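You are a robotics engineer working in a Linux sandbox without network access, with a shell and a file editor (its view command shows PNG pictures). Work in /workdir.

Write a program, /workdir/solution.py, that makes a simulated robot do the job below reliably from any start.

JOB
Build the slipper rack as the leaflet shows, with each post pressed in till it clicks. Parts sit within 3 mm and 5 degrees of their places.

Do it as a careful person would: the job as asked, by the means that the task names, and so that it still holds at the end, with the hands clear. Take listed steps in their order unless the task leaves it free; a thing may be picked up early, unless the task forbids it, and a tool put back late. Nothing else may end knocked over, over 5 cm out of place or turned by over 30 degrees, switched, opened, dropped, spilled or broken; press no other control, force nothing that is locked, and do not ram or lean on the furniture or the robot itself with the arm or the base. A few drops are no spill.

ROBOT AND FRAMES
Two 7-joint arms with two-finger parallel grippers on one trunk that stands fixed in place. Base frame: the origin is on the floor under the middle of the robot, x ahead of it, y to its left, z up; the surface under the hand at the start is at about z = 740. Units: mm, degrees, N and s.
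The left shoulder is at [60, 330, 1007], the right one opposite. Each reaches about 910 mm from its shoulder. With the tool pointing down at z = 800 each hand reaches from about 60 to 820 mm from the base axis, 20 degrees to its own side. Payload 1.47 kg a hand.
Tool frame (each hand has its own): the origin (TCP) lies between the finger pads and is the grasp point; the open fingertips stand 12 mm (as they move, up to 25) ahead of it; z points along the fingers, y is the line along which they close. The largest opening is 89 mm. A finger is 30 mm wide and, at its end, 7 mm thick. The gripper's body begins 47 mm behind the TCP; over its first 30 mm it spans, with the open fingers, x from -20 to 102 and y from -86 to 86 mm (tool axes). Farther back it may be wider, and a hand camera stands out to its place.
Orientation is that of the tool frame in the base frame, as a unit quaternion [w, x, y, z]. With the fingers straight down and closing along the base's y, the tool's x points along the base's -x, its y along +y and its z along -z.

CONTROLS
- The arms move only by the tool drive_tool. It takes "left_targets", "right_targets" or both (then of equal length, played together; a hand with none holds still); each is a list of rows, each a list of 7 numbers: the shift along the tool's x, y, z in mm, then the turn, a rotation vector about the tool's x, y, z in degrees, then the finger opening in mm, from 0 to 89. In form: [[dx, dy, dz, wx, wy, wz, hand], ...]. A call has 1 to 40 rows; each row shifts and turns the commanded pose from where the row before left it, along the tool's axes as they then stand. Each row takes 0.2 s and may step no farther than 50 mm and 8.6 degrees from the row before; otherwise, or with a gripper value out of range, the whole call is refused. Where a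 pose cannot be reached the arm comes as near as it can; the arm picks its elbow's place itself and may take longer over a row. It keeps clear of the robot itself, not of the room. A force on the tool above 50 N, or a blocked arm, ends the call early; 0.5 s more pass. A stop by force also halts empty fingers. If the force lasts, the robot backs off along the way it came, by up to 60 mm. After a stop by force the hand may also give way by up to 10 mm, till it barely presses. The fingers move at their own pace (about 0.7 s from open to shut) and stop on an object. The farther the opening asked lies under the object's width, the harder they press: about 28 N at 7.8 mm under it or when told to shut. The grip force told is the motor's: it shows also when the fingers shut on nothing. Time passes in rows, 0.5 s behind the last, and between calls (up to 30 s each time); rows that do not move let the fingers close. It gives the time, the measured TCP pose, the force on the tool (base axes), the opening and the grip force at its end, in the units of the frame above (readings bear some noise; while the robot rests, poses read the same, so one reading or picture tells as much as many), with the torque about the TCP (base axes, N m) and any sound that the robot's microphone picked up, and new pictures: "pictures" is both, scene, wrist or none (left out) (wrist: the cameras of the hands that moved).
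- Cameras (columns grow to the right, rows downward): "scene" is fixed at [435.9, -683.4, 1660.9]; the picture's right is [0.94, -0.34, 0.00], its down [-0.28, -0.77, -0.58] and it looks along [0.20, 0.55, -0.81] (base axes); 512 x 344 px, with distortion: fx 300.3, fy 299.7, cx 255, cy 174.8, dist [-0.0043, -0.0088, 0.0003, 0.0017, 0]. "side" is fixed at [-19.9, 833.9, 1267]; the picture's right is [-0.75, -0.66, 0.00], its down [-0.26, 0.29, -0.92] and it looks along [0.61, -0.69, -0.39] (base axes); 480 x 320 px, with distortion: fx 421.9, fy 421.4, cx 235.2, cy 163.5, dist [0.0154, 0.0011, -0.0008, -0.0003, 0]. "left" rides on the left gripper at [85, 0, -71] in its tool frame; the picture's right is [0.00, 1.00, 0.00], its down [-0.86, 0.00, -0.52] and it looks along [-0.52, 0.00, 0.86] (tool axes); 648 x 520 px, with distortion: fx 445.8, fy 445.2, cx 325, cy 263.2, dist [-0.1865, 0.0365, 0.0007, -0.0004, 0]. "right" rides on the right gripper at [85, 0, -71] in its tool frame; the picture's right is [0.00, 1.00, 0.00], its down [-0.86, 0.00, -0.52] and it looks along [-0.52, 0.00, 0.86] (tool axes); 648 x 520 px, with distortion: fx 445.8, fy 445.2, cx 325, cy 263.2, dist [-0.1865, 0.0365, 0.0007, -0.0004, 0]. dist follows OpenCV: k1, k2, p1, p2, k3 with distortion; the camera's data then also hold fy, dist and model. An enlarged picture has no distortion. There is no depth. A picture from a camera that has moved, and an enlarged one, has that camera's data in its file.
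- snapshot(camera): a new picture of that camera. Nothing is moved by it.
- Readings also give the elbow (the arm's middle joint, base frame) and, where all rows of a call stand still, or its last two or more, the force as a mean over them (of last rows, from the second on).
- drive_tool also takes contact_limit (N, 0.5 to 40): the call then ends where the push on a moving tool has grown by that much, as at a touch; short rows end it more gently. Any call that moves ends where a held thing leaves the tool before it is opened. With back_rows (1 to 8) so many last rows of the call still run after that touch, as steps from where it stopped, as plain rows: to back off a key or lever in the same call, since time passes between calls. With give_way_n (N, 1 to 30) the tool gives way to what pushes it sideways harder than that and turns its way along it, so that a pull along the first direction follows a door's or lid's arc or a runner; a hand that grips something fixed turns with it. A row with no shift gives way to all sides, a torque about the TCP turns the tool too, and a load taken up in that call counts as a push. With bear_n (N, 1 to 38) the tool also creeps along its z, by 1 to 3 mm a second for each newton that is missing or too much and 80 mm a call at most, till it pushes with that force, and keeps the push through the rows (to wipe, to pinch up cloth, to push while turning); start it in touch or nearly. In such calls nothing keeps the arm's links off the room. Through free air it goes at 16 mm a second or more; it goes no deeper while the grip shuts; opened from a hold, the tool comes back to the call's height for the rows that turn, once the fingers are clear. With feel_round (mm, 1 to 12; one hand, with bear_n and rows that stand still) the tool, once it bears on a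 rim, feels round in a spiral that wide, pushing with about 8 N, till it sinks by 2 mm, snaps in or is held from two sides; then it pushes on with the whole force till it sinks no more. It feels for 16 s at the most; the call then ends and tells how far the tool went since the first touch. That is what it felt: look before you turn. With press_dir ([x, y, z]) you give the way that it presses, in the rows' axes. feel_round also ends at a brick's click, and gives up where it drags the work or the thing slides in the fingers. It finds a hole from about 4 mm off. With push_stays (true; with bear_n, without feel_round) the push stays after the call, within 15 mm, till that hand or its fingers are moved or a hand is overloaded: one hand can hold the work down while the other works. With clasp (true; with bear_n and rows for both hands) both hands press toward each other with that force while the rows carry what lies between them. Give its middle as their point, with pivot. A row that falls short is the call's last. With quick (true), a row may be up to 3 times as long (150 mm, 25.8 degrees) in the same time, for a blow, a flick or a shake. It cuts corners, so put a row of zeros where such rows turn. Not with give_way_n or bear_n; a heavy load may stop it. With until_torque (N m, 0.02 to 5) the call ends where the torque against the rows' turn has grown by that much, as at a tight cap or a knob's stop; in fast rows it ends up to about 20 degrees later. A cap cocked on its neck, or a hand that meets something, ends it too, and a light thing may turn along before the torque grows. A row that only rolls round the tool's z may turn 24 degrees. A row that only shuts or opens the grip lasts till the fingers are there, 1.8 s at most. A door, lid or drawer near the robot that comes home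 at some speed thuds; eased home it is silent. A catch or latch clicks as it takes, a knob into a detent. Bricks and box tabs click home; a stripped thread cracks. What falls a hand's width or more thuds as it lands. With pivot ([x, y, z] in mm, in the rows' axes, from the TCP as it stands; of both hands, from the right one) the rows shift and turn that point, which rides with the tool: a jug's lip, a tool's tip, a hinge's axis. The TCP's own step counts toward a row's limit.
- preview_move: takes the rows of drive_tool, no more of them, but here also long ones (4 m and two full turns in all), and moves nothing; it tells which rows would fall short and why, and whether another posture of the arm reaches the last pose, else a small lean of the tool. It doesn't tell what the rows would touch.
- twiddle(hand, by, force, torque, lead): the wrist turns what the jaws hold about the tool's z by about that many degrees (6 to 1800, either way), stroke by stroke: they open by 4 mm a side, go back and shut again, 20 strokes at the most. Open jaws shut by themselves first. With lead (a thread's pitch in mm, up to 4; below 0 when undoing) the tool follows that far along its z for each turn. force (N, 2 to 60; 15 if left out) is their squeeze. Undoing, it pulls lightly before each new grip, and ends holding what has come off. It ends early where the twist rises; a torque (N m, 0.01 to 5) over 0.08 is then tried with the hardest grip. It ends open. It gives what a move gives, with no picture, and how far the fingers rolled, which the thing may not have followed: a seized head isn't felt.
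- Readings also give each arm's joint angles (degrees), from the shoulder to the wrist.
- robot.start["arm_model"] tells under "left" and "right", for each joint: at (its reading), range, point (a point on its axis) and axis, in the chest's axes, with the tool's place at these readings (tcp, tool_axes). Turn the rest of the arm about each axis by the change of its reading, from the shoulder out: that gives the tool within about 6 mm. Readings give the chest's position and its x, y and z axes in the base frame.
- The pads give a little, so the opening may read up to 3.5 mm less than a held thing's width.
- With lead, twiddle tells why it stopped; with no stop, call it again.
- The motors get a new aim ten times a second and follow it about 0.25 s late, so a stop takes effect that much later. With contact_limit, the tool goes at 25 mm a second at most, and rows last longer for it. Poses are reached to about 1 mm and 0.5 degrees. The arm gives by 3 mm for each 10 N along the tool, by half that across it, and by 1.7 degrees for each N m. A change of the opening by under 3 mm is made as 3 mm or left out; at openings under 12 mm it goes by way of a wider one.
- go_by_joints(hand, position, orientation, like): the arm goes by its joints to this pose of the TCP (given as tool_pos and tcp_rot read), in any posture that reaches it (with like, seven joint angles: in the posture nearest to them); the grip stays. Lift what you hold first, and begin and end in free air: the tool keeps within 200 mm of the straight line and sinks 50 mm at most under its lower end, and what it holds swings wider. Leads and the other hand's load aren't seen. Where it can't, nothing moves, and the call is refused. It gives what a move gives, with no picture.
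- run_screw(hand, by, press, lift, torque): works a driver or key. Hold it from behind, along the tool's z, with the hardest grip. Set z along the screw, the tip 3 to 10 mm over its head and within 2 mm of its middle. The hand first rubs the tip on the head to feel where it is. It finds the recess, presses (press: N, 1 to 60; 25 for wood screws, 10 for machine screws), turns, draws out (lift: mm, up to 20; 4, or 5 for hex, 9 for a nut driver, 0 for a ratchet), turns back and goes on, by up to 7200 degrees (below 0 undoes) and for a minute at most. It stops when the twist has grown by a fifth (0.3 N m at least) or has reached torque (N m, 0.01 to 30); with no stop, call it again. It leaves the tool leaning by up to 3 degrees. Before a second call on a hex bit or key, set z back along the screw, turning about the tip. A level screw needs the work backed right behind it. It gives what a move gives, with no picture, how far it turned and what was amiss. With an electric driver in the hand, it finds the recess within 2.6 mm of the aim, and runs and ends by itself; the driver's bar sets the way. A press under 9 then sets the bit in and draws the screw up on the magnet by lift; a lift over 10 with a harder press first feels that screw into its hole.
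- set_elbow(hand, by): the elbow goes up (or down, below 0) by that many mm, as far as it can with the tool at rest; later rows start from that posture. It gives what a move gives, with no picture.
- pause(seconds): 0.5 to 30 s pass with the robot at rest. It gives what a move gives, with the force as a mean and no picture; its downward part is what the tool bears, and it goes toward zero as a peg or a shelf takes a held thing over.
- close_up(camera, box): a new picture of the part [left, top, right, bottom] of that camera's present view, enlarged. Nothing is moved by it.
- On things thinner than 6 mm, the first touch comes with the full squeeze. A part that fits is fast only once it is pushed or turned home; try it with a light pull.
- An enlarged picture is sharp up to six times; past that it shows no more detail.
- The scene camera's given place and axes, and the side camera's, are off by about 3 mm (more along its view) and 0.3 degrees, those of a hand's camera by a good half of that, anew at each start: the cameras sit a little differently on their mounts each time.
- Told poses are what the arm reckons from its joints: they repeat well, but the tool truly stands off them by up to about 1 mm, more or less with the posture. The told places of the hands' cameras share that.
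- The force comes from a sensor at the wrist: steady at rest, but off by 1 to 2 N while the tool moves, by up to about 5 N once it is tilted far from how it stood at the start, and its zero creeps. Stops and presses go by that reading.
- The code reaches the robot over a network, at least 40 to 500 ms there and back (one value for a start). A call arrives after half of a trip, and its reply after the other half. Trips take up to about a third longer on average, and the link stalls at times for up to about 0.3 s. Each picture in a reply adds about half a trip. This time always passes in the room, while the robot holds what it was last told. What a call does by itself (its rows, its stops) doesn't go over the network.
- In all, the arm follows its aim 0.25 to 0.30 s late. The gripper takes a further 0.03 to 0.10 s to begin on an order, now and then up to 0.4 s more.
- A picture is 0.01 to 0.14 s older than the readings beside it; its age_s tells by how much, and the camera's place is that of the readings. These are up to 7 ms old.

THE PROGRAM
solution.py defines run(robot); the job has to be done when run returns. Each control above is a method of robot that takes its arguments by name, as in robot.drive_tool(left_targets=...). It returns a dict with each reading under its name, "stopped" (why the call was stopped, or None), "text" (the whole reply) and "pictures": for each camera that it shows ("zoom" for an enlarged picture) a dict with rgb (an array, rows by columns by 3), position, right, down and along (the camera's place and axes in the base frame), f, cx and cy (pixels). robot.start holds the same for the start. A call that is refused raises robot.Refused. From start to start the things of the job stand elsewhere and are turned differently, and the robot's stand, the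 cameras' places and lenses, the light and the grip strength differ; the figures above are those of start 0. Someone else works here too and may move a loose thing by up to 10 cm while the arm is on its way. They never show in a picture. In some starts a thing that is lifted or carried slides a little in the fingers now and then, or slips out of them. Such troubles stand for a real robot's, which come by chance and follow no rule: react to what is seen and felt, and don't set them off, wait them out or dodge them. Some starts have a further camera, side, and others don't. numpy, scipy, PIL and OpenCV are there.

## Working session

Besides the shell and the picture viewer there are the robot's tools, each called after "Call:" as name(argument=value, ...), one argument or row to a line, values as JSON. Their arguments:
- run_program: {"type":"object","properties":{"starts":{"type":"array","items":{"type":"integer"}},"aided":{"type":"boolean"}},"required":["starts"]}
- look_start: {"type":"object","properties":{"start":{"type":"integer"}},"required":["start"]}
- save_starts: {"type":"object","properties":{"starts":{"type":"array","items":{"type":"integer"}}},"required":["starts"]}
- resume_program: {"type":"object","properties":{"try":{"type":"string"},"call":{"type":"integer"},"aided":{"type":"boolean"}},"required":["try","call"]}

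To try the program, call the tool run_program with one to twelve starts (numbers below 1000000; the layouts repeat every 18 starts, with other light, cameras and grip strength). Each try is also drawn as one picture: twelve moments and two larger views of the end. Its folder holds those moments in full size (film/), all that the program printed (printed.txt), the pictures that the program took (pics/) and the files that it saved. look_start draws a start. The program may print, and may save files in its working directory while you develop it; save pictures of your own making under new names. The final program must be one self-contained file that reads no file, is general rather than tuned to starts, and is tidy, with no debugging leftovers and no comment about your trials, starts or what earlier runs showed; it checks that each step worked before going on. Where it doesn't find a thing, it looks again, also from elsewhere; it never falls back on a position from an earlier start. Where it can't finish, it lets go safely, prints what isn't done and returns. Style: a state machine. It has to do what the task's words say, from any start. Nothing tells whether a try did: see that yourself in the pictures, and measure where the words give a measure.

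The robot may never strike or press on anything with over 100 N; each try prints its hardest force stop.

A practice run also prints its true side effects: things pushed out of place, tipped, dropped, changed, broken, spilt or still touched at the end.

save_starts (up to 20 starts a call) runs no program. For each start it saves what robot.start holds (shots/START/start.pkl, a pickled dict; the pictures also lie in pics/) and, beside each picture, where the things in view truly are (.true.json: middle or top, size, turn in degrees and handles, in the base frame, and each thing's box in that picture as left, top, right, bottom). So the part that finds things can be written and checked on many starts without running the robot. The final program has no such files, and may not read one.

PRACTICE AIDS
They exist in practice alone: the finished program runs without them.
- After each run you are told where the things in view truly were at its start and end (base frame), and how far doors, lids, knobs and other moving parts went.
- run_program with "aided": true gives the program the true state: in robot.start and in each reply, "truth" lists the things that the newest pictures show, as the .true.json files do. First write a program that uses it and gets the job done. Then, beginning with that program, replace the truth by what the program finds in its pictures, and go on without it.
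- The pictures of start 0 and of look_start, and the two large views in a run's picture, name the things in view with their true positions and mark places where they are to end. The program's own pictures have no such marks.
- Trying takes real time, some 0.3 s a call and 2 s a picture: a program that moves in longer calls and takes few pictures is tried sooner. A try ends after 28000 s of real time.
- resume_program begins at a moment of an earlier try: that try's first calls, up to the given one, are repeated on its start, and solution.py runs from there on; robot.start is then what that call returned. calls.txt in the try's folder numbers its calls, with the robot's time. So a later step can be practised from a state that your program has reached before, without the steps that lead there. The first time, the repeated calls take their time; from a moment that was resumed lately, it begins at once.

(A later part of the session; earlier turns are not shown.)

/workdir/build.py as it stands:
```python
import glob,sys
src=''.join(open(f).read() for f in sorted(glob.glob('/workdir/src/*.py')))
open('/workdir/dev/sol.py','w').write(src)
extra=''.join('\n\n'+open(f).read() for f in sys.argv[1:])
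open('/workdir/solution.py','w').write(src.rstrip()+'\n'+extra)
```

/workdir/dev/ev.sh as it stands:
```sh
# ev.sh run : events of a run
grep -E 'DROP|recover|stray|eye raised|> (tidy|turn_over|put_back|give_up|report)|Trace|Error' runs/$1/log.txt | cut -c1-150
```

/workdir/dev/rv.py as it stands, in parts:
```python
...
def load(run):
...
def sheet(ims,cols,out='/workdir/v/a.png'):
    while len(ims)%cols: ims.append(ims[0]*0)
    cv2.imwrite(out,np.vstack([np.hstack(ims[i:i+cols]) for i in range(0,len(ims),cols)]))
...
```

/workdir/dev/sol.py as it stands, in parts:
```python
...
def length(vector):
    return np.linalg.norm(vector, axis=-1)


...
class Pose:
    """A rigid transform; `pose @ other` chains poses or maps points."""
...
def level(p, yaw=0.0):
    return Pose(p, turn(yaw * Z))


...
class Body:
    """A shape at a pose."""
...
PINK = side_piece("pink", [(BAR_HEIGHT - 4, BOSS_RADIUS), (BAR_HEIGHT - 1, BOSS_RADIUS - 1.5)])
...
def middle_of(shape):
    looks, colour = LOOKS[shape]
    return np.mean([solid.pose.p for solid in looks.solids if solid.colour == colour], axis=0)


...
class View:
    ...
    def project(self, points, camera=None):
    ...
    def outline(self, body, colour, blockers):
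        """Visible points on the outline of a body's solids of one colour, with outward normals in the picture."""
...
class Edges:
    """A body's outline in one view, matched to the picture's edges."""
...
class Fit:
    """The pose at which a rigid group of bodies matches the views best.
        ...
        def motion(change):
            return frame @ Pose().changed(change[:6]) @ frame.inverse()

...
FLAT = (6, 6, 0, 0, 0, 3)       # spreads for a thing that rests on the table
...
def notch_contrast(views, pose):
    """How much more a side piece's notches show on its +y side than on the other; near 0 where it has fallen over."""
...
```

Call:
run_program(
  starts=[3,5,8,9,12,15],
)

```text
start 3: the program ran to its end; ended at 2509 s after 946 calls; force stops 0; side effects: none; picture: runs/034_start3/film.png
truly, at the start (base frame, mm): rack base middle [603.0, 104.0, 753.0], turned -163.0 degrees; teal side piece middle [618.0, 294.0, 761.0], turned 85.0 degrees; teal side piece middle [527.0, 491.0, 761.0], turned -170.0 degrees; shelf rod middle [625.0, -96.0, 762.0], turned 90.0 degrees; shelf rod middle [625.0, -134.0, 762.0], turned 90.0 degrees; shelf rod middle [625.0, -176.0, 762.0], turned 90.0 degrees; pink side piece middle [592.0, 465.0, 754.0], turned 4.0 degrees; pink side piece middle [655.0, 522.0, 754.0], turned 173.0 degrees; shelf rod middle [625.0, -216.0, 762.0], turned 90.0 degrees; shelf rod middle [625.0, -254.0, 762.0], turned 90.0 degrees; shelf rod middle [625.0, -294.0, 762.0], turned 90.0 degrees; rack post middle [720.0, 520.0, 799.0], turned -90.0 degrees; rack post middle [720.0, 470.0, 799.0], turned -90.0 degrees; rack post middle [720.0, 420.0, 799.0], turned -90.0 degrees; rack post middle [720.0, 370.0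, 799.0], turned -90.0 degrees; rack post middle [770.0, 520.0, 799.0], turned -90.0 degrees
truly, at the end (base frame, mm): rack base middle [523.0, 152.0, 753.0], turned 90.0 degrees; teal side piece middle [524.0, 302.0, 862.0], turned -90.0 degrees; teal side piece middle [523.0, 2.0, 862.0], turned 90.0 degrees; shelf rod middle [565.0, 152.0, 865.0], turned 180.0 degrees; shelf rod middle [523.0, 152.0, 865.0], turned 180.0 degrees; shelf rod middle [481.0, 152.0, 865.0], turned 180.0 degrees; pink side piece middle [523.0, 2.0, 972.0], turned 90.0 degrees; pink side piece middle [660.0, 661.0, 754.0], turned 29.0 degrees; shelf rod middle [625.0, -216.0, 762.0], turned 90.0 degrees; shelf rod middle [625.0, -254.0, 762.0], turned 90.0 degrees; shelf rod middle [625.0, -294.0, 762.0], turned 90.0 degrees; rack post middle [599.0, 302.0, 805.0], turned -111.0 degrees; rack post middle [448.0, 3.0, 805.0], turned -170.0 degrees; rack post middle [449.0, 303.0, 805.0], turned -110.0 degrees; rack post middle [598.0, 2.0, 805.0], turned 51.0 degrees; rack post middle [449.0, 302.0, 922.0], turned -110.0 degrees
Trouble: the teal slipped out of the fingers.
Trouble: the post slipped out of the fingers.
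Trouble: the fingers did not get hold of the pink.
Trouble: the pink slipped out of the fingers.
Not done: 3 x rod not in place, 1 x pink not in place.

start 5: the program ran to its end; ended at 2381 s after 882 calls; force stops 0; side effects: none; picture: runs/034_start5/film.png
truly, at the start (base frame, mm): rack base middle [656.0, 1.0, 753.0], turned -95.0 degrees; teal side piece middle [465.0, 366.0, 761.0], turned 5.0 degrees; teal side piece middle [529.0, 484.0, 761.0], turned 1.0 degrees; shelf rod middle [625.0, -196.0, 762.0], turned 90.0 degrees; shelf rod middle [625.0, -234.0, 762.0], turned 90.0 degrees; shelf rod middle [625.0, -276.0, 762.0], turned 90.0 degrees; pink side piece middle [740.0, 500.0, 754.0], turned 102.0 degrees; pink side piece middle [637.0, 203.0, 754.0], turned -89.0 degrees; shelf rod middle [625.0, -316.0, 762.0], turned 90.0 degrees; shelf rod middle [625.0, -354.0, 762.0], turned 90.0 degrees; shelf rod middle [625.0, -394.0, 762.0], turned 90.0 degrees; rack post middle [720.0, 420.0, 799.0], turned -90.0 degrees; rack post middle [720.0, 370.0, 799.0], turned -90.0 degrees; rack post middle [720.0, 320.0, 799.0], turned -90.0 degrees; rack post middle [720.0, 270.0, 799.0], turned -90.0 degrees; rack post middle [770.0, 420.0, 799.0], turned -90.0 degrees
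truly, at the end (base frame, mm): rack base middle [524.0, 78.0, 753.0], turned -90.0 degrees; teal side piece middle [524.0, 228.0, 862.0], turned -90.0 degrees; teal side piece middle [525.0, -72.0, 862.0], turned 90.0 degrees; shelf rod middle [566.0, 77.0, 865.0], turned -180.0 degrees; shelf rod middle [524.0, 78.0, 865.0], turned -180.0 degrees; shelf rod middle [482.0, 77.0, 865.0], turned -180.0 degrees; pink side piece middle [524.0, -73.0, 972.0], turned 90.0 degrees; pink side piece middle [524.0, 228.0, 972.0], turned -90.0 degrees; shelf rod middle [566.0, 76.0, 982.0], turned -180.0 degrees; shelf rod middle [524.0, 77.0, 982.0], turned -180.0 degrees; shelf rod middle [482.0, 78.0, 982.0], turned -180.0 degrees; rack post middle [450.0, -73.0, 805.0], turned 168.0 degrees; rack post middle [599.0, 228.0, 922.0], turned 126.0 degrees; rack post middle [599.0, 228.0, 805.0], turned -50.0 degrees; rack post middle [600.0, -72.0, 805.0], turned -100.0 degrees; rack post middle [449.0, 227.0, 922.0], turned -109.0 degrees
Trouble: the teal slipped out of the fingers.
Trouble: the post slipped out of the fingers.
Trouble: the pink slipped out of the fingers.
The rack is built.

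start 8: the program ran to its end; ended at 1578 s after 686 calls; force stops 0; side effects: none; picture: runs/034_start8/film.png
truly, at the start (base frame, mm): rack base middle [629.0, 39.0, 753.0], turned -113.0 degrees; teal side piece middle [413.0, 223.0, 761.0], turned 11.0 degrees; teal side piece middle [479.0, 346.0, 761.0], turned -2.0 degrees; shelf rod middle [575.0, -196.0, 762.0], turned 90.0 degrees; shelf rod middle [575.0, -234.0, 762.0], turned 90.0 degrees; shelf rod middle [575.0, -276.0, 762.0], turned 90.0 degrees; pink side piece middle [568.0, 359.0, 754.0], turned -4.0 degrees; pink side piece middle [850.0, 366.0, 754.0], turned 166.0 degrees; shelf rod middle [575.0, -316.0, 762.0], turned 90.0 degrees; shelf rod middle [575.0, -354.0, 762.0], turned 90.0 degrees; shelf rod middle [575.0, -394.0, 762.0], turned 90.0 degrees; rack post middle [670.0, 420.0, 799.0], turned -90.0 degrees; rack post middle [670.0, 370.0, 799.0], turned -90.0 degrees; rack post middle [670.0, 320.0, 799.0], turned -90.0 degrees; rack post middle [670.0, 270.0, 799.0], turned -90.0 degrees; rack post middle [720.0, 420.0, 799.0], turned -90.0 degrees
truly, at the end (base frame, mm): rack base middle [540.0, 66.0, 753.0], turned 54.0 degrees; teal side piece middle [629.0, 187.0, 862.0], turned -126.0 degrees; teal side piece middle [451.0, -55.0, 862.0], turned 54.0 degrees; shelf rod middle [574.0, 41.0, 865.0], turned 144.0 degrees; shelf rod middle [540.0, 65.0, 865.0], turned 144.0 degrees; shelf rod middle [505.0, 90.0, 865.0], turned 144.0 degrees; pink side piece middle [628.0, 187.0, 972.0], turned -126.0 degrees; pink side piece middle [451.0, -55.0, 972.0], turned 54.0 degrees; shelf rod middle [573.0, 41.0, 982.0], turned 144.0 degrees;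 shelf rod middle [539.0, 66.0, 982.0], turned 144.0 degrees; shelf rod middle [505.0, 90.0, 982.0], turned 144.0 degrees; rack post middle [689.0, 143.0, 922.0], turned -106.0 degrees; rack post middle [568.0, 231.0, 805.0], turned -146.0 degrees; rack post middle [689.0, 143.0, 805.0], turned -66.0 degrees; rack post middle [512.0, -99.0, 805.0], turned -86.0 degrees; rack post middle [568.0, 231.0, 922.0], turned -105.0 degrees
Trouble: the teal slipped out of the fingers.
Trouble: the pink slipped out of the fingers.
Trouble: the pink slipped out of the fingers.
The rack is built.

start 9: the program ran to its end; ended at 2009 s after 804 calls; force stops 0; side effects: none; picture: runs/034_start9/film.png
truly, at the start (base frame, mm): rack base middle [657.0, -76.0, 753.0], turned -72.0 degrees; teal side piece middle [520.0, 193.0, 761.0], turned -122.0 degrees; teal side piece middle [661.0, 412.0, 761.0], turned 87.0 degrees; shelf rod middle [625.0, -296.0, 762.0], turned 90.0 degrees; shelf rod middle [625.0, -334.0, 762.0], turned 90.0 degrees; shelf rod middle [625.0, -376.0, 762.0], turned 90.0 degrees; pink side piece middle [463.0, 20.0, 754.0], turned 163.0 degrees; pink side piece middle [644.0, 243.0, 754.0], turned 4.0 degrees; shelf rod middle [625.0, -416.0, 762.0], turned 90.0 degrees; shelf rod middle [625.0, -454.0, 762.0], turned 90.0 degrees; shelf rod middle [625.0, -494.0, 762.0], turned 90.0 degrees; rack post middle [720.0, 320.0, 799.0], turned -90.0 degrees; rack post middle [720.0, 270.0, 799.0], turned -90.0 degrees; rack post middle [720.0, 220.0, 799.0], turned -90.0 degrees; rack post middle [720.0, 170.0, 799.0], turned -90.0 degrees; rack post middle [770.0, 320.0, 799.0], turned -90.0 degrees
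truly, at the end (base frame, mm): rack base middle [524.0, 78.0, 753.0], turned -90.0 degrees; teal side piece middle [524.0, 228.0, 862.0], turned -90.0 degrees; teal side piece middle [523.0, -72.0, 862.0], turned 90.0 degrees; shelf rod middle [566.0, 79.0, 865.0], turned 180.0 degrees; shelf rod middle [524.0, 79.0, 865.0], turned 180.0 degrees; shelf rod middle [482.0, 79.0, 865.0], turned 180.0 degrees; pink side piece middle [610.0, 439.0, 754.0], turned 11.0 degrees; pink side piece middle [710.0, 482.0, 754.0], turned 58.0 degrees; shelf rod middle [625.0, -416.0, 762.0], turned 90.0 degrees; shelf rod middle [625.0, -454.0, 762.0], turned 90.0 degrees; shelf rod middle [625.0, -494.0, 762.0], turned 90.0 degrees; rack post middle [598.0, -72.0, 805.0], turned -170.0 degrees; rack post middle [448.0, -71.0, 922.0], turned -131.0 degrees; rack post middle [449.0, 229.0, 805.0], turned -51.0 degrees; rack post middle [448.0, -71.0, 805.0], turned -90.0 degrees; rack post middle [599.0, 228.0, 805.0], turned -71.0 degrees
Trouble: the pink slipped out of the fingers.
Trouble: the pink slipped out of the fingers.
Trouble: the pink slipped out of the fingers.
Not done: 3 x rod not in place, 2 x pink not in place.

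start 12: the program ran to its end; ended at 2782 s after 955 calls; force stops 0; side effects: none; picture: runs/034_start12/film.png
truly, at the start (base frame, mm): rack base middle [637.0, 158.0, 753.0], turned 81.0 degrees; teal side piece middle [432.0, 196.0, 761.0], turned -42.0 degrees; teal side piece middle [606.0, 542.0, 761.0], turned -7.0 degrees; shelf rod middle [575.0, -96.0, 762.0], turned 90.0 degrees; shelf rod middle [575.0, -134.0, 762.0], turned 90.0 degrees; shelf rod middle [575.0, -176.0, 762.0], turned 90.0 degrees; pink side piece middle [475.0, 535.0, 754.0], turned -93.0 degrees; pink side piece middle [845.0, 421.0, 754.0], turned 26.0 degrees; shelf rod middle [575.0, -216.0, 762.0], turned 90.0 degrees; shelf rod middle [575.0, -254.0, 762.0], turned 90.0 degrees; shelf rod middle [575.0, -294.0, 762.0], turned 90.0 degrees; rack post middle [670.0, 520.0, 799.0], turned -90.0 degrees; rack post middle [670.0, 470.0, 799.0], turned -90.0 degrees; rack post middle [670.0, 420.0, 799.0], turned -90.0 degrees; rack post middle [670.0, 370.0, 799.0], turned -90.0 degrees; rack post middle [720.0, 520.0, 799.0], turned -90.0 degrees
truly, at the end (base frame, mm): rack base middle [468.0, 152.0, 753.0], turned 90.0 degrees; teal side piece middle [468.0, 302.0, 862.0], turned -90.0 degrees; teal side piece middle [469.0, 2.0, 862.0], turned 90.0 degrees; shelf rod middle [510.0, 151.0, 865.0], turned -180.0 degrees; shelf rod middle [469.0, 151.0, 865.0], turned -180.0 degrees; shelf rod middle [426.0, 151.0, 865.0], turned -180.0 degrees; pink side piece middle [810.0, 743.0, 751.0], turned 90.0 degrees; pink side piece middle [469.0, 2.0, 972.0], turned 90.0 degrees; shelf rod middle [575.0, -216.0, 762.0], turned 90.0 degrees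; shelf rod middle [575.0, -254.0, 762.0], turned 90.0 degrees; shelf rod middle [575.0, -294.0, 762.0], turned 90.0 degrees; rack post middle [544.0, 2.0, 805.0], turned -169.0 degrees; rack post middle [394.0, 1.0, 805.0], turned -169.0 degrees; rack post middle [543.0, 302.0, 922.0], turned -108.0 degrees; rack post middle [544.0, 2.0, 922.0], turned -170.0 degrees; rack post middle [543.0, 302.0, 805.0], turned -130.0 degrees
Trouble: the post slipped out of the fingers.
Trouble: the post slipped out of the fingers.
Trouble: the pink slipped out of the fingers.
Trouble: the pink slipped out of the fingers.
Trouble: the pink slipped out of the fingers.
Trouble: the pink slipped out of the fingers.
Trouble: the pink slipped out of the fingers.
Trouble: the fingers did not get hold of the pink.
Trouble: the fingers did not get hold of the pink.
Trouble: the pink slipped out of the fingers.
Trouble: no pink can be taken to its place.
Trouble: no pink can be taken to its place.
Trouble: no pink can be taken to its place.
Trouble: no pink can be taken to its place.
Trouble: no pink can be taken to its place.
Trouble: no pink can be taken to its place.
Trouble: no pink can be taken to its place.
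Trouble: no pink can be taken to its place.
Trouble: no pink can be taken to its place.
Trouble: no pink can be taken to its place.
Trouble: no pink can be taken to its place.
Trouble: no pink can be taken to its place.
Trouble: no pink can be taken to its place.
Trouble: no pink can be taken to its place.
Trouble: no pink can be taken to its place.
Trouble: no pink can be taken to its place.
Trouble: no pink can be taken to its place.
Not done: 3 x rod not in place, 1 x pink not in place.

start 15: the program ran to its end; ended at 1352 s after 510 calls; force stops 0; side effects: none; picture: runs/034_start15/film.png
truly, at the start (base frame, mm): rack base middle [644.0, 40.0, 753.0], turned 38.0 degrees; teal side piece middle [469.0, 379.0, 761.0], turned 170.0 degrees; teal side piece middle [540.0, 328.0, 761.0], turned -1.0 degrees; shelf rod middle [625.0, -196.0, 762.0], turned 90.0 degrees; shelf rod middle [625.0, -234.0, 762.0], turned 90.0 degrees; shelf rod middle [625.0, -276.0, 762.0], turned 90.0 degrees; pink side piece middle [616.0, 356.0, 754.0], turned -14.0 degrees; pink side piece middle [837.0, 528.0, 754.0], turned 99.0 degrees; shelf rod middle [625.0, -316.0, 762.0], turned 90.0 degrees; shelf rod middle [625.0, -354.0, 762.0], turned 90.0 degrees; shelf rod middle [625.0, -394.0, 762.0], turned 90.0 degrees; rack post middle [720.0, 420.0, 799.0], turned -90.0 degrees; rack post middle [720.0, 370.0, 799.0], turned -90.0 degrees; rack post middle [720.0, 320.0, 799.0], turned -90.0 degrees; rack post middle [720.0, 270.0, 799.0], turned -90.0 degrees; rack post middle [770.0, 420.0, 799.0], turned -90.0 degrees
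truly, at the end (base frame, mm): rack base middle [524.0, 50.0, 753.0], turned -90.0 degrees; teal side piece middle [523.0, 199.0, 862.0], turned -90.0 degrees; teal side piece middle [525.0, -100.0, 862.0], turned 90.0 degrees; shelf rod middle [566.0, 50.0, 865.0], turned -180.0 degrees; shelf rod middle [524.0, 49.0, 865.0], turned -180.0 degrees; shelf rod middle [482.0, 50.0, 865.0], turned -180.0 degrees; pink side piece middle [616.0, 356.0, 754.0], turned -14.0 degrees; pink side piece middle [837.0, 529.0, 754.0], turned 98.0 degrees; shelf rod middle [625.0, -316.0, 762.0], turned 90.0 degrees; shelf rod middle [625.0, -354.0, 762.0], turned 90.0 degrees; shelf rod middle [625.0, -394.0, 762.0], turned 90.0 degrees; rack post middle [448.0, 199.0, 805.0], turned -110.0 degrees; rack post middle [450.0, -101.0, 805.0], turned 170.0 degrees; rack post middle [600.0, -100.0, 805.0], turned -169.0 degrees; rack post middle [598.0, 200.0, 805.0], turned -90.0 degrees; rack post middle [838.0, 489.0, 749.0], turned -108.0 degrees
Trouble: the base slipped out of the fingers.
Trouble: the post slipped out of the fingers.
Trouble: it is not clear how the post lies.
Trouble: the post does not go in.
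Trouble: something is under the post.
Trouble: something is under the post.
Trouble: something is under the post.
Trouble: something is under the post.
Trouble: something is under the post.
Trouble: something is under the post.
Trouble: something is under the post.
Trouble: something is under the post.
Trouble: something is under the post.
Trouble: something is under the post.
Trouble: something is under the post.
Trouble: something is under the post.
Trouble: something is under the post.
Trouble: something is under the post.
Trouble: something is under the post.
Trouble: something is under the post.
Not done: 2 x post not in place, 3 x rod not in place, 2 x pink not in place.
```

```bash
cd /workdir; for r in 3 9; do echo == $r; sh dev/ev.sh 034_start$r | grep -v 'eye raised' | cut -c1-110 | awk 'NR<=75'; done
```

```text
== 3
   DROP teal in set_down
> recover t 71.6 call 25 the teal slipped out of the fingers
> tidy t 109.8 call 41
   stray teal mid [616.1 328.6 754. ] axis [-9.1  4.2  0.1] roll 90 notch -0.09
> turn_over t 135.9 call 49
> put_back t 176.8 call 64
> tidy t 193.6 call 70
   stray teal mid [559.6 657.7 756.3] axis [ 5.6 -8.3 -0. ] roll 0 notch 0.32
   DROP post in align
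> recover t 378.7 call 139 the post slipped out of the fingers
> tidy t 417.1 call 156
   stray post mid [713.6 308.1 760.6] axis [-0.4 -9.8 -2. ] roll 180 notch 0.00
> turn_over t 445.8 call 164
> recover t 1219.2 call 513 the fingers did not get hold of the pink
> tidy t 1257.7 call 528
   stray pink mid [664.3 625.7 758.7] axis [ 0.8 10.   0. ] roll -180 notch -0.01
> turn_over t 1283.7 call 536
   DROP pink in turn_over
> recover t 1287.2 call 538 the pink slipped out of the fingers
> tidy t 1324.6 call 554
   stray pink mid [654.1 625.  758.8] axis [ 0.6 10.   0. ] roll -180 notch -0.04
> turn_over t 1354.7 call 565
> put_back t 1401.5 call 580
> tidy t 1421.6 call 586
   stray pink mid [660.  657.  756.3] axis [-4.8  8.8 -0. ] roll 180 notch 0.02
> turn_over t 1447.2 call 595
> put_back t 1495.5 call 611
> tidy t 1515.6 call 617
   stray pink mid [654.8 664.8 760.4] axis [-5.   8.7 -0. ] roll 180 notch -0.01
> turn_over t 1540.2 call 625
> put_back t 1587.5 call 641
> tidy t 1604.4 call 647
   stray pink mid [660.5 658.5 756. ] axis [-5.   8.6 -0. ] roll -180 notch 0.01
> turn_over t 1628.8 call 655
> put_back t 1673.3 call 669
> tidy t 1689.9 call 675
   stray pink mid [657.3 662.3 760.2] axis [-4.9  8.7  0. ] roll -180 notch 0.03
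> turn_over t 1714.8 call 683
> put_back t 1760.6 call 698
> tidy t 1776.4 call 703
   stray pink mid [658.1 658.3 756.6] axis [-4.9  8.7  0. ] roll -180 notch 0.02
> turn_over t 1803.6 call 713
> put_back t 1849.1 call 728
> tidy t 1865.8 call 734
   stray pink mid [659.4 660.3 759.9] axis [-4.9  8.7 -0. ] roll 180 notch -0.01
> turn_over t 1891.9 call 743
> put_back t 1936.8 call 757
> tidy t 1953.7 call 763
   stray pink mid [658.  656.7 756.3] axis [-5.4  8.4  0. ] roll -180 notch 0.02
> turn_over t 1978.9 call 771
> put_back t 2023.6 call 785
> tidy t 2040.7 call 791
   stray pink mid [658.3 659.6 760.1] axis [-4.9  8.7 -0. ] roll 180 notch -0.01
> turn_over t 2067.0 call 800
> put_back t 2113.9 call 816
> tidy t 2130.9 call 822
   stray pink mid [659.2 660.8 756.9] axis [-4.9  8.7  0. ] roll -180 notch 0.02
> turn_over t 2155.9 call 830
> put_back t 2202.9 call 846
> tidy t 2219.6 call 852
   stray pink mid [658.6 658.6 760.1] axis [-4.9  8.7 -0. ] roll 180 notch -0.00
> turn_over t 2244.6 call 860
> put_back t 2289.2 call 874
> tidy t 2306.4 call 880
   stray pink mid [657.  657.  755.8] axis [-4.7  8.8  0. ] roll 180 notch 0.03
> turn_over t 2331.1 call 888
> put_back t 2377.2 call 902
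> tidy t 2396.9 call 909
   stray pink mid [658.5 660.4 760.6] axis [-4.8  8.8 -0. ] roll 180 notch 0.00
> turn_over t 2421.6 call 917
> put_back t 2470.3 call 933
> tidy t 2490.1 call 940
   stray pink mid [659.5 659.4 756.7] axis [-4.8  8.8  0. ] roll -180 notch 0.03
> give_up t 2499.5 call 944
> report t 2509.2 call 946
== 9
   DROP pink in align
> recover t 934.1 call 424 the pink slipped out of the fingers
> tidy t 969.4 call 439
   stray pink mid [811.6 526.6 752.9] axis [-2.3  9.7 -0.4] roll -90 notch -0.11
> tidy t 1010.3 call 452
   stray pink mid [612.8 438.9 753.3] axis [-2.   9.8 -0. ] roll 90 notch 0.14
> turn_over t 1034.8 call 461
   DROP pink in turn_over
> recover t 1039.0 call 463 the pink slipped out of the fingers
> tidy t 1075.5 call 479
   stray pink mid [584.6 412.9 752. ] axis [-9.7  2.3 -0.1] roll 90 notch 0.01
> turn_over t 1100.6 call 487
> put_back t 1141.9 call 503
> tidy t 1157.3 call 509
   stray pink mid [610.3 441.2 757. ] axis [-2.   9.8 -0. ] roll 180 notch -0.02
   DROP pink in grasp
> recover t 1191.0 call 521 the pink slipped out of the fingers
> tidy t 1226.5 call 535
   stray pink mid [612.1 438.2 758.9] axis [-1.6  9.9 -0. ] roll -180 notch -0.03
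> turn_over t 1254.6 call 544
> put_back t 1300.5 call 559
> tidy t 1318.3 call 565
   stray pink mid [609.3 438.1 754.7] axis [-2.   9.8  0. ] roll -180 notch 0.04
> turn_over t 1342.2 call 573
> put_back t 1385.0 call 588
> tidy t 1400.1 call 594
   stray pink mid [608.6 440.3 758.4] axis [-2.   9.8 -0. ] roll 180 notch -0.02
> turn_over t 1423.9 call 602
> put_back t 1466.0 call 616
> tidy t 1481.0 call 622
   stray pink mid [609.4 440.3 754.5] axis [-2.   9.8 -0. ] roll 180 notch 0.04
> turn_over t 1506.4 call 631
> put_back t 1549.5 call 646
> tidy t 1564.3 call 652
   stray pink mid [609.3 442.1 757.3] axis [-1.9  9.8 -0. ] roll 180 notch -0.02
> turn_over t 1594.7 call 662
> put_back t 1641.1 call 678
> tidy t 1659.2 call 684
   stray pink mid [608.9 440.3 754.7] axis [-1.9  9.8 -0. ] roll 180 notch 0.04
> turn_over t 1683.0 call 692
> put_back t 1728.9 call 707
> tidy t 1746.1 call 712
   stray pink mid [610.7 437.7 758.6] axis [-2.   9.8 -0. ] roll 180 notch -0.02
> turn_over t 1770.1 call 720
> put_back t 1813.1 call 735
> tidy t 1827.3 call 740
   stray pink mid [609.6 440.2 754.8] axis [-2.   9.8  0. ] roll -180 notch 0.05
> turn_over t 1852.4 call 749
> put_back t 1894.6 call 763
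> tidy t 1909.7 call 769
   stray pink mid [608.2 440.8 758.9] axis [-2.   9.8 -0. ] roll 180 notch -0.02
> turn_over t 1935.0 call 778
> put_back t 1976.9 call 792
> tidy t 1992.0 call 798
   stray pink mid [609.2 438.5 754.4] axis [-2.   9.8 -0. ] roll 180 notch 0.04
> give_up t 2001.1 call 802
> report t 2009.0 call 804
```

```bash
cd /workdir && python build.py && cat dev/crop.py; grep -n -B5 'stray pink' runs/034_start3/log.txt | grep -E 'fit|stray' | sed -n 11,22p | cut -c1-170;  grep -n -B5 'stray pink' runs/034_start9/log.txt | grep -E 'fit|stray' | sed -n 16,32p | cut -c1-170
```

```text
from rv import *
# crop.py run idx,idx cols scale : crops around picture centre, long axis horizontal not enforced
vs=load(sys.argv[1]);ims=[]
for i in sys.argv[2].split(','):
    v=vs[int(i)];sc=float(sys.argv[4])
    w,h=(int(x) for x in (sys.argv[5:7] or (300,400)))
    im=cv2.resize(v.rgb[260-h//2:260+h//2,324-w//2:324+w//2,::-1],None,fx=sc,fy=sc,interpolation=cv2.INTER_CUBIC);cv2.putText(im,i,(3,14),0,.5,(0,0,255),1);ims.append(im)
sheet(ims,int(sys.argv[3]))
867-   fit v[98, 99] pink pink [ 1.   2.1  7.4  0.   0.1 -1.5 -0.8] share 0.64 n 423 [659.7 655.9 761.8] h118.5 l0.1
868-   fit v[98, 99] pink pink [ 1.9  1.2  2.8  0.   0.1 -1.5 -0.2] share 0.83 n 630 [660.  657.  756.3] h118.5 l0.1
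869-   fit v[98, 99] pink pink [-0.9  0.6  1.4  0.   0.2 -1.5 -0.5] share 0.47 n 344 [661.9 655.  754.2] h118.5 l0.2
870-   fit v[98, 99] pink pink [ 2.  -1.5 -6.2  0.   0.1 -1.6 -0.6] share 0.46 n 323 [662.3 658.5 747.9] h118.4 l0.1
871:   stray pink mid [660.  657.  756.3] axis [-4.8  8.8 -0. ] roll 180 notch 0.02
907-   fit v[100, 101] pink pink [ 1.6  2.5 11.6  0.  -0.1 -0.1 -0.7] share 0.69 n 458 [653.  666.2 766. ] h119.9 l0.1
908-   fit v[100, 101] pink pink [-0.5  1.6  6.8  0.   0.  -0.1 -0.2] share 0.62 n 467 [654.8 664.8 760.4] h119.9 l0.0
909-   fit v[100, 101] pink pink [ 2.3  1.1  5.1  0.   0.2 -0.1 -0.9] share 0.45 n 325 [653.9 667.5 758. ] h119.9 l0.2
910-   fit v[100, 101] pink pink [-2.9 -1.1 -2.6  0.   0.2 -0.1 -0.4] share 0.39 n 273 [658.4 664.  751.5] h119.9 l0.2
911:   stray pink mid [654.8 664.8 760.4] axis [-5.   8.7 -0. ] roll 180 notch -0.01
947-   fit v[102, 103] pink pink [-2.3  3.   7.3  0.  -0.   0.2 -0.7] share 0.64 n 429 [660.6 656.5 761.7] h120.2 l0.0
948-   fit v[102, 103] pink pink [-0.5  2.1  2.5  0.   0.   0.2 -0.1] share 0.81 n 619 [660.5 658.5 756. ] h120.2 l0.0
749-   fit v[85, 86] pink pink [ 2.   2.7  7.9  0.   0.1 -0.5 -0.7] share 0.69 n 463 [609.  443.4 762.4] h101.5 l0.1
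750-   fit v[85, 86] pink pink [-0.5  1.8  3.5  0.   0.2 -0.5 -0.1] share 0.60 n 461 [610.3 441.2 757. ] h101.5 l0.2
751-   fit v[85, 86] pink pink [ 1.9  1.3  1.8  0.   0.3 -0.5 -0.7] share 0.45 n 331 [610.4 443.6 754.7] h101.5 l0.3
752-   fit v[85, 86] pink pink [-1.7 -1.  -5.2  0.   0.3 -0.5 -0.5] share 0.40 n 285 [613.3 440.5 748.9] h101.5 l0.3
753:   stray pink mid [610.3 441.2 757. ] axis [-2.   9.8 -0. ] roll 180 notch -0.02
792-   fit v[92, 93] pink pink [-1.7  2.7  9.4  0.   0.2  0.2 -0.7] share 0.69 n 468 [611.6 435.9 763.8] h99.2 l0.2
793-   fit v[92, 93] pink pink [ 0.5  1.9  5.4  0.   0.1  0.2 -0.1] share 0.60 n 462 [612.1 438.2 758.9] h99.2 l0.1
794-   fit v[92, 93] pink pink [ 1.7  1.3  3.5  0.   0.2  0.2 -0.7] share 0.43 n 326 [612.5 439.5 756.4] h99.2 l0.2
795-   fit v[92, 93] pink pink [ 1.9 -1.1 -3.6  0.   0.1  0.2 -0.5] share 0.41 n 291 [614.8 440.  750.5] h99.2 l0.1
796:   stray pink mid [612.1 438.2 758.9] axis [-1.6  9.9 -0. ] roll -180 notch -0.03
831-   fit v[94, 95] pink pink [-3.2  2.   6.   0.   0.  -0.6 -0.8] share 0.63 n 415 [608.7 436.5 760.4] h101.4 l0.0
832-   fit v[94, 95] pink pink [-1.7  1.   1.1  0.  -0.  -0.5 -0.1] share 0.81 n 606 [609.3 438.1 754.7] h101.5 l0.0
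833-   fit v[94, 95] pink pink [ 1.   0.3 -0.4  0.  -0.2 -0.5 -0.5] share 0.47 n 341 [609.5 440.9 752.5] h101.5 l0.2
834-   fit v[94, 95] pink pink [-1.9 -1.6 -7.7  0.   0.  -0.5 -0.6] share 0.45 n 317 [612.  438.5 746.5] h101.5 l0.0
835:   stray pink mid [609.3 438.1 754.7] axis [-2.   9.8  0. ] roll -180 notch 0.04
870-   fit v[96, 97] pink pink [-1.6  2.3  9.7  0.   0.3 -0.6 -0.7] share 0.69 n 461 [608.1 437.9 764.1] h101.4 l0.3
871-   fit v[96, 97] pink pink [ 0.6  1.3  4.8  0.   0.1 -0.5 -0.1] share 0.61 n 461 [608.6 440.3 758.4] h101.5 l0.1
```

```bash
cd /workdir && python dev/crop.py 034_start9 85,86,94,95 2 1.5 440 300
```

```text
(no output)
```

View /workdir/v/a.png

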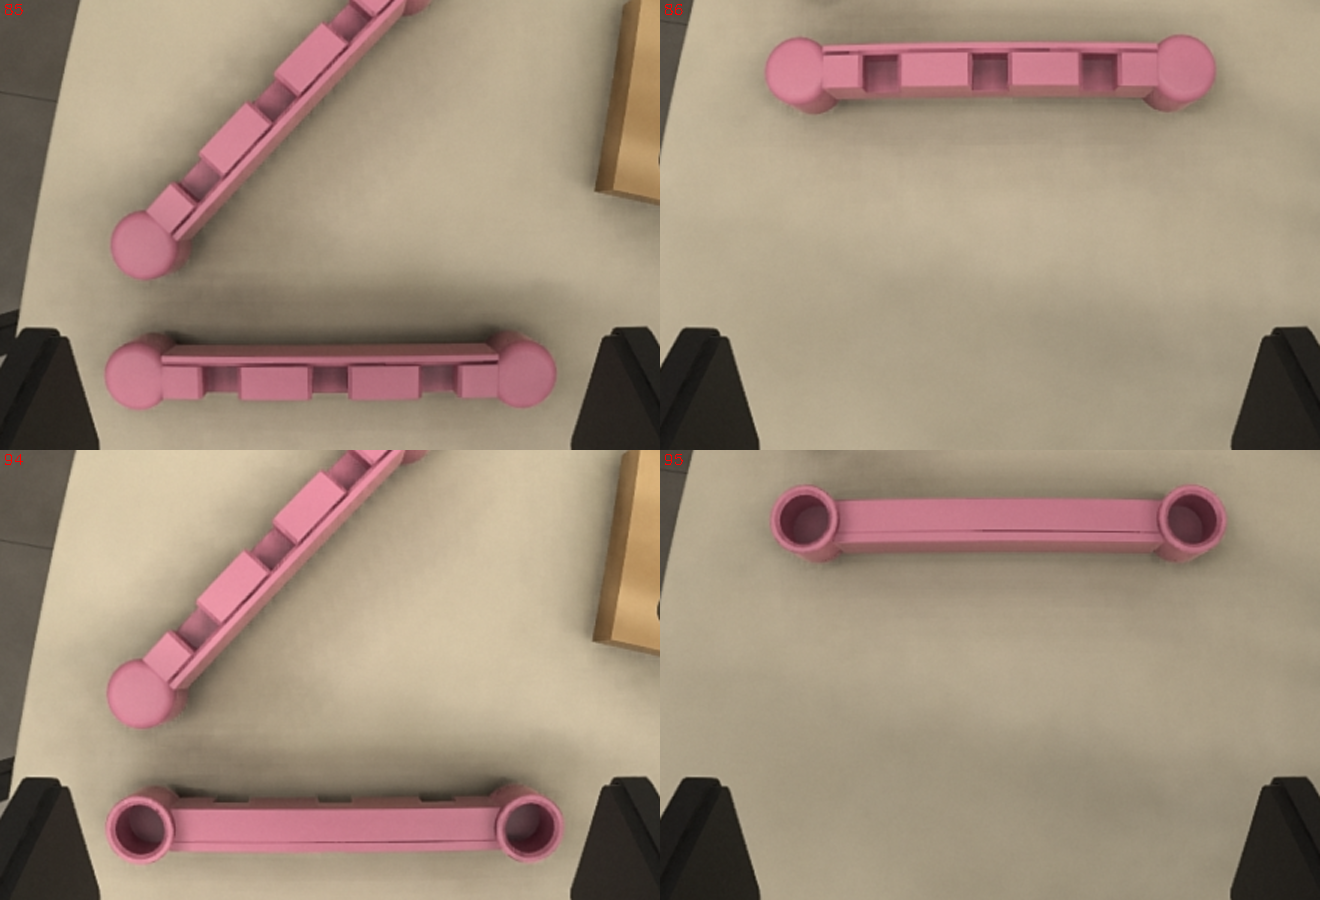

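```bash
cd /workdir && cat dev/off.py | head -40; cat > dev/t10.py <<'E'
from rv import *
vs=load('034_start9');views=[vs[85],vs[86]]
part=[b for b in views[0].bodies if b.shape is PINK and length(b.pose.p-(610,440,740))<30][0]
print(part.pose.p,part.pose.yaw)
for z in (0,):
  for yaw in (0,180):
    pose=level((610,440,740+z),101.3+yaw)
    f=Fit(views,[Body(PINK,pose)],['pink'],Pose(pose@middle_of(PINK),pose.R),(6,6,8,0,6,3))
    p=f.motion@pose;print(p.p,f.change,f.share,notch_contrast(views,p))
    f0=Fit(views,[Body(PINK,pose)],['pink'],pose,FLAT);print('flat',f0.pose.p,f0.share,f0.change,notch_contrast(views,f0.pose))
ims=[]
for P in (p,f0.pose):
  for v in views:
    sc=3;im=cv2.resize(v.rgb[...,::-1],None,fx=sc,fy=sc,interpolation=cv2.INTER_CUBIC)
    e=Edges(v,Body(PINK,P),'pink',(),4)
    for q in v.outline(Body(PINK,P),'pink',())[1]: cv2.circle(im,tuple(((q+.5)*sc).astype(int).tolist()),1,(255,0,0),-1)
    for q in e.pixels: cv2.circle(im,tuple(((q+.5)*sc).astype(int).tolist()),1,(0,255,255),-1)
    c=(v.project(P@middle_of(PINK))*sc).astype(int);ims.append(im[c[1]-130:c[1]+130,c[0]-520:c[0]+520])
sheet(ims,1)
E
python dev/t10.py
```

```text
import sys,pickle,json,glob,subprocess,time
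sys.path.insert(0,'/workdir/dev')
open('/workdir/dev/sol.py','w').write(''.join(open(f).read() for f in sorted(glob.glob('/workdir/src/*.py'))))
from sol import *
np.set_printoptions(precision=2,suppress=True,linewidth=160)
def truth(s):
    seen={}
    for f in glob.glob(f'/workdir/shots/{s%18}/pics/*.true.json'):
        for t in json.load(open(f))['things']: seen[(t['name'],tuple(t['centre']))]=t
    out={}
    for k in sorted(seen): out.setdefault(k[0].split()[0] if 'side' in k[0] else k[0].split()[1],[]).append(seen[k])
    return out
def draw(view,edges=(),sc=2,mask=True):
    im=cv2.resize(view.rgb[:,:,::-1],None,fx=sc,fy=sc,interpolation=cv2.INTER_CUBIC)
    if mask:
        cs,_=cv2.findContours(cv2.resize(view.hidden,None,fx=sc,fy=sc).astype(np.uint8),cv2.RETR_LIST,cv2.CHAIN_APPROX_SIMPLE);cv2.drawContours(im,cs,-1,(255,0,0),1)
    for e in edges:
        if e.view is not view: continue
        m=e.misses(Pose())
        for p,mm in zip(e.pixels,m): cv2.circle(im,tuple(((p+.5)*sc-.5).round().astype(int)),1,(0,255,0) if abs(mm)<1 else (0,0,255),-1)
    return im
[609.35 439.87 740.  ] 101.30993247402021
[609.29 438.47 747.99] [-1.27  1.    7.99  0.    0.35  0.2  -0.66] 0.68 -0.010259738812843958
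flat [610.72 441.16 740.  ] 0.6692073170731707 [ 0.99 -0.93  0.    0.    0.    0.26 -0.18] 0.1608989524344603
[610.95 441.29 738.77] [-1.09  1.19 -1.23  0.   -0.04  0.24 -0.02] 0.6737804878048781 -0.2624178926150004
flat [610.73 441.19 740.  ] 0.6737804878048781 [-1.03  0.95  0.    0.    0.    0.27 -0.16] -0.16642174745599428
```

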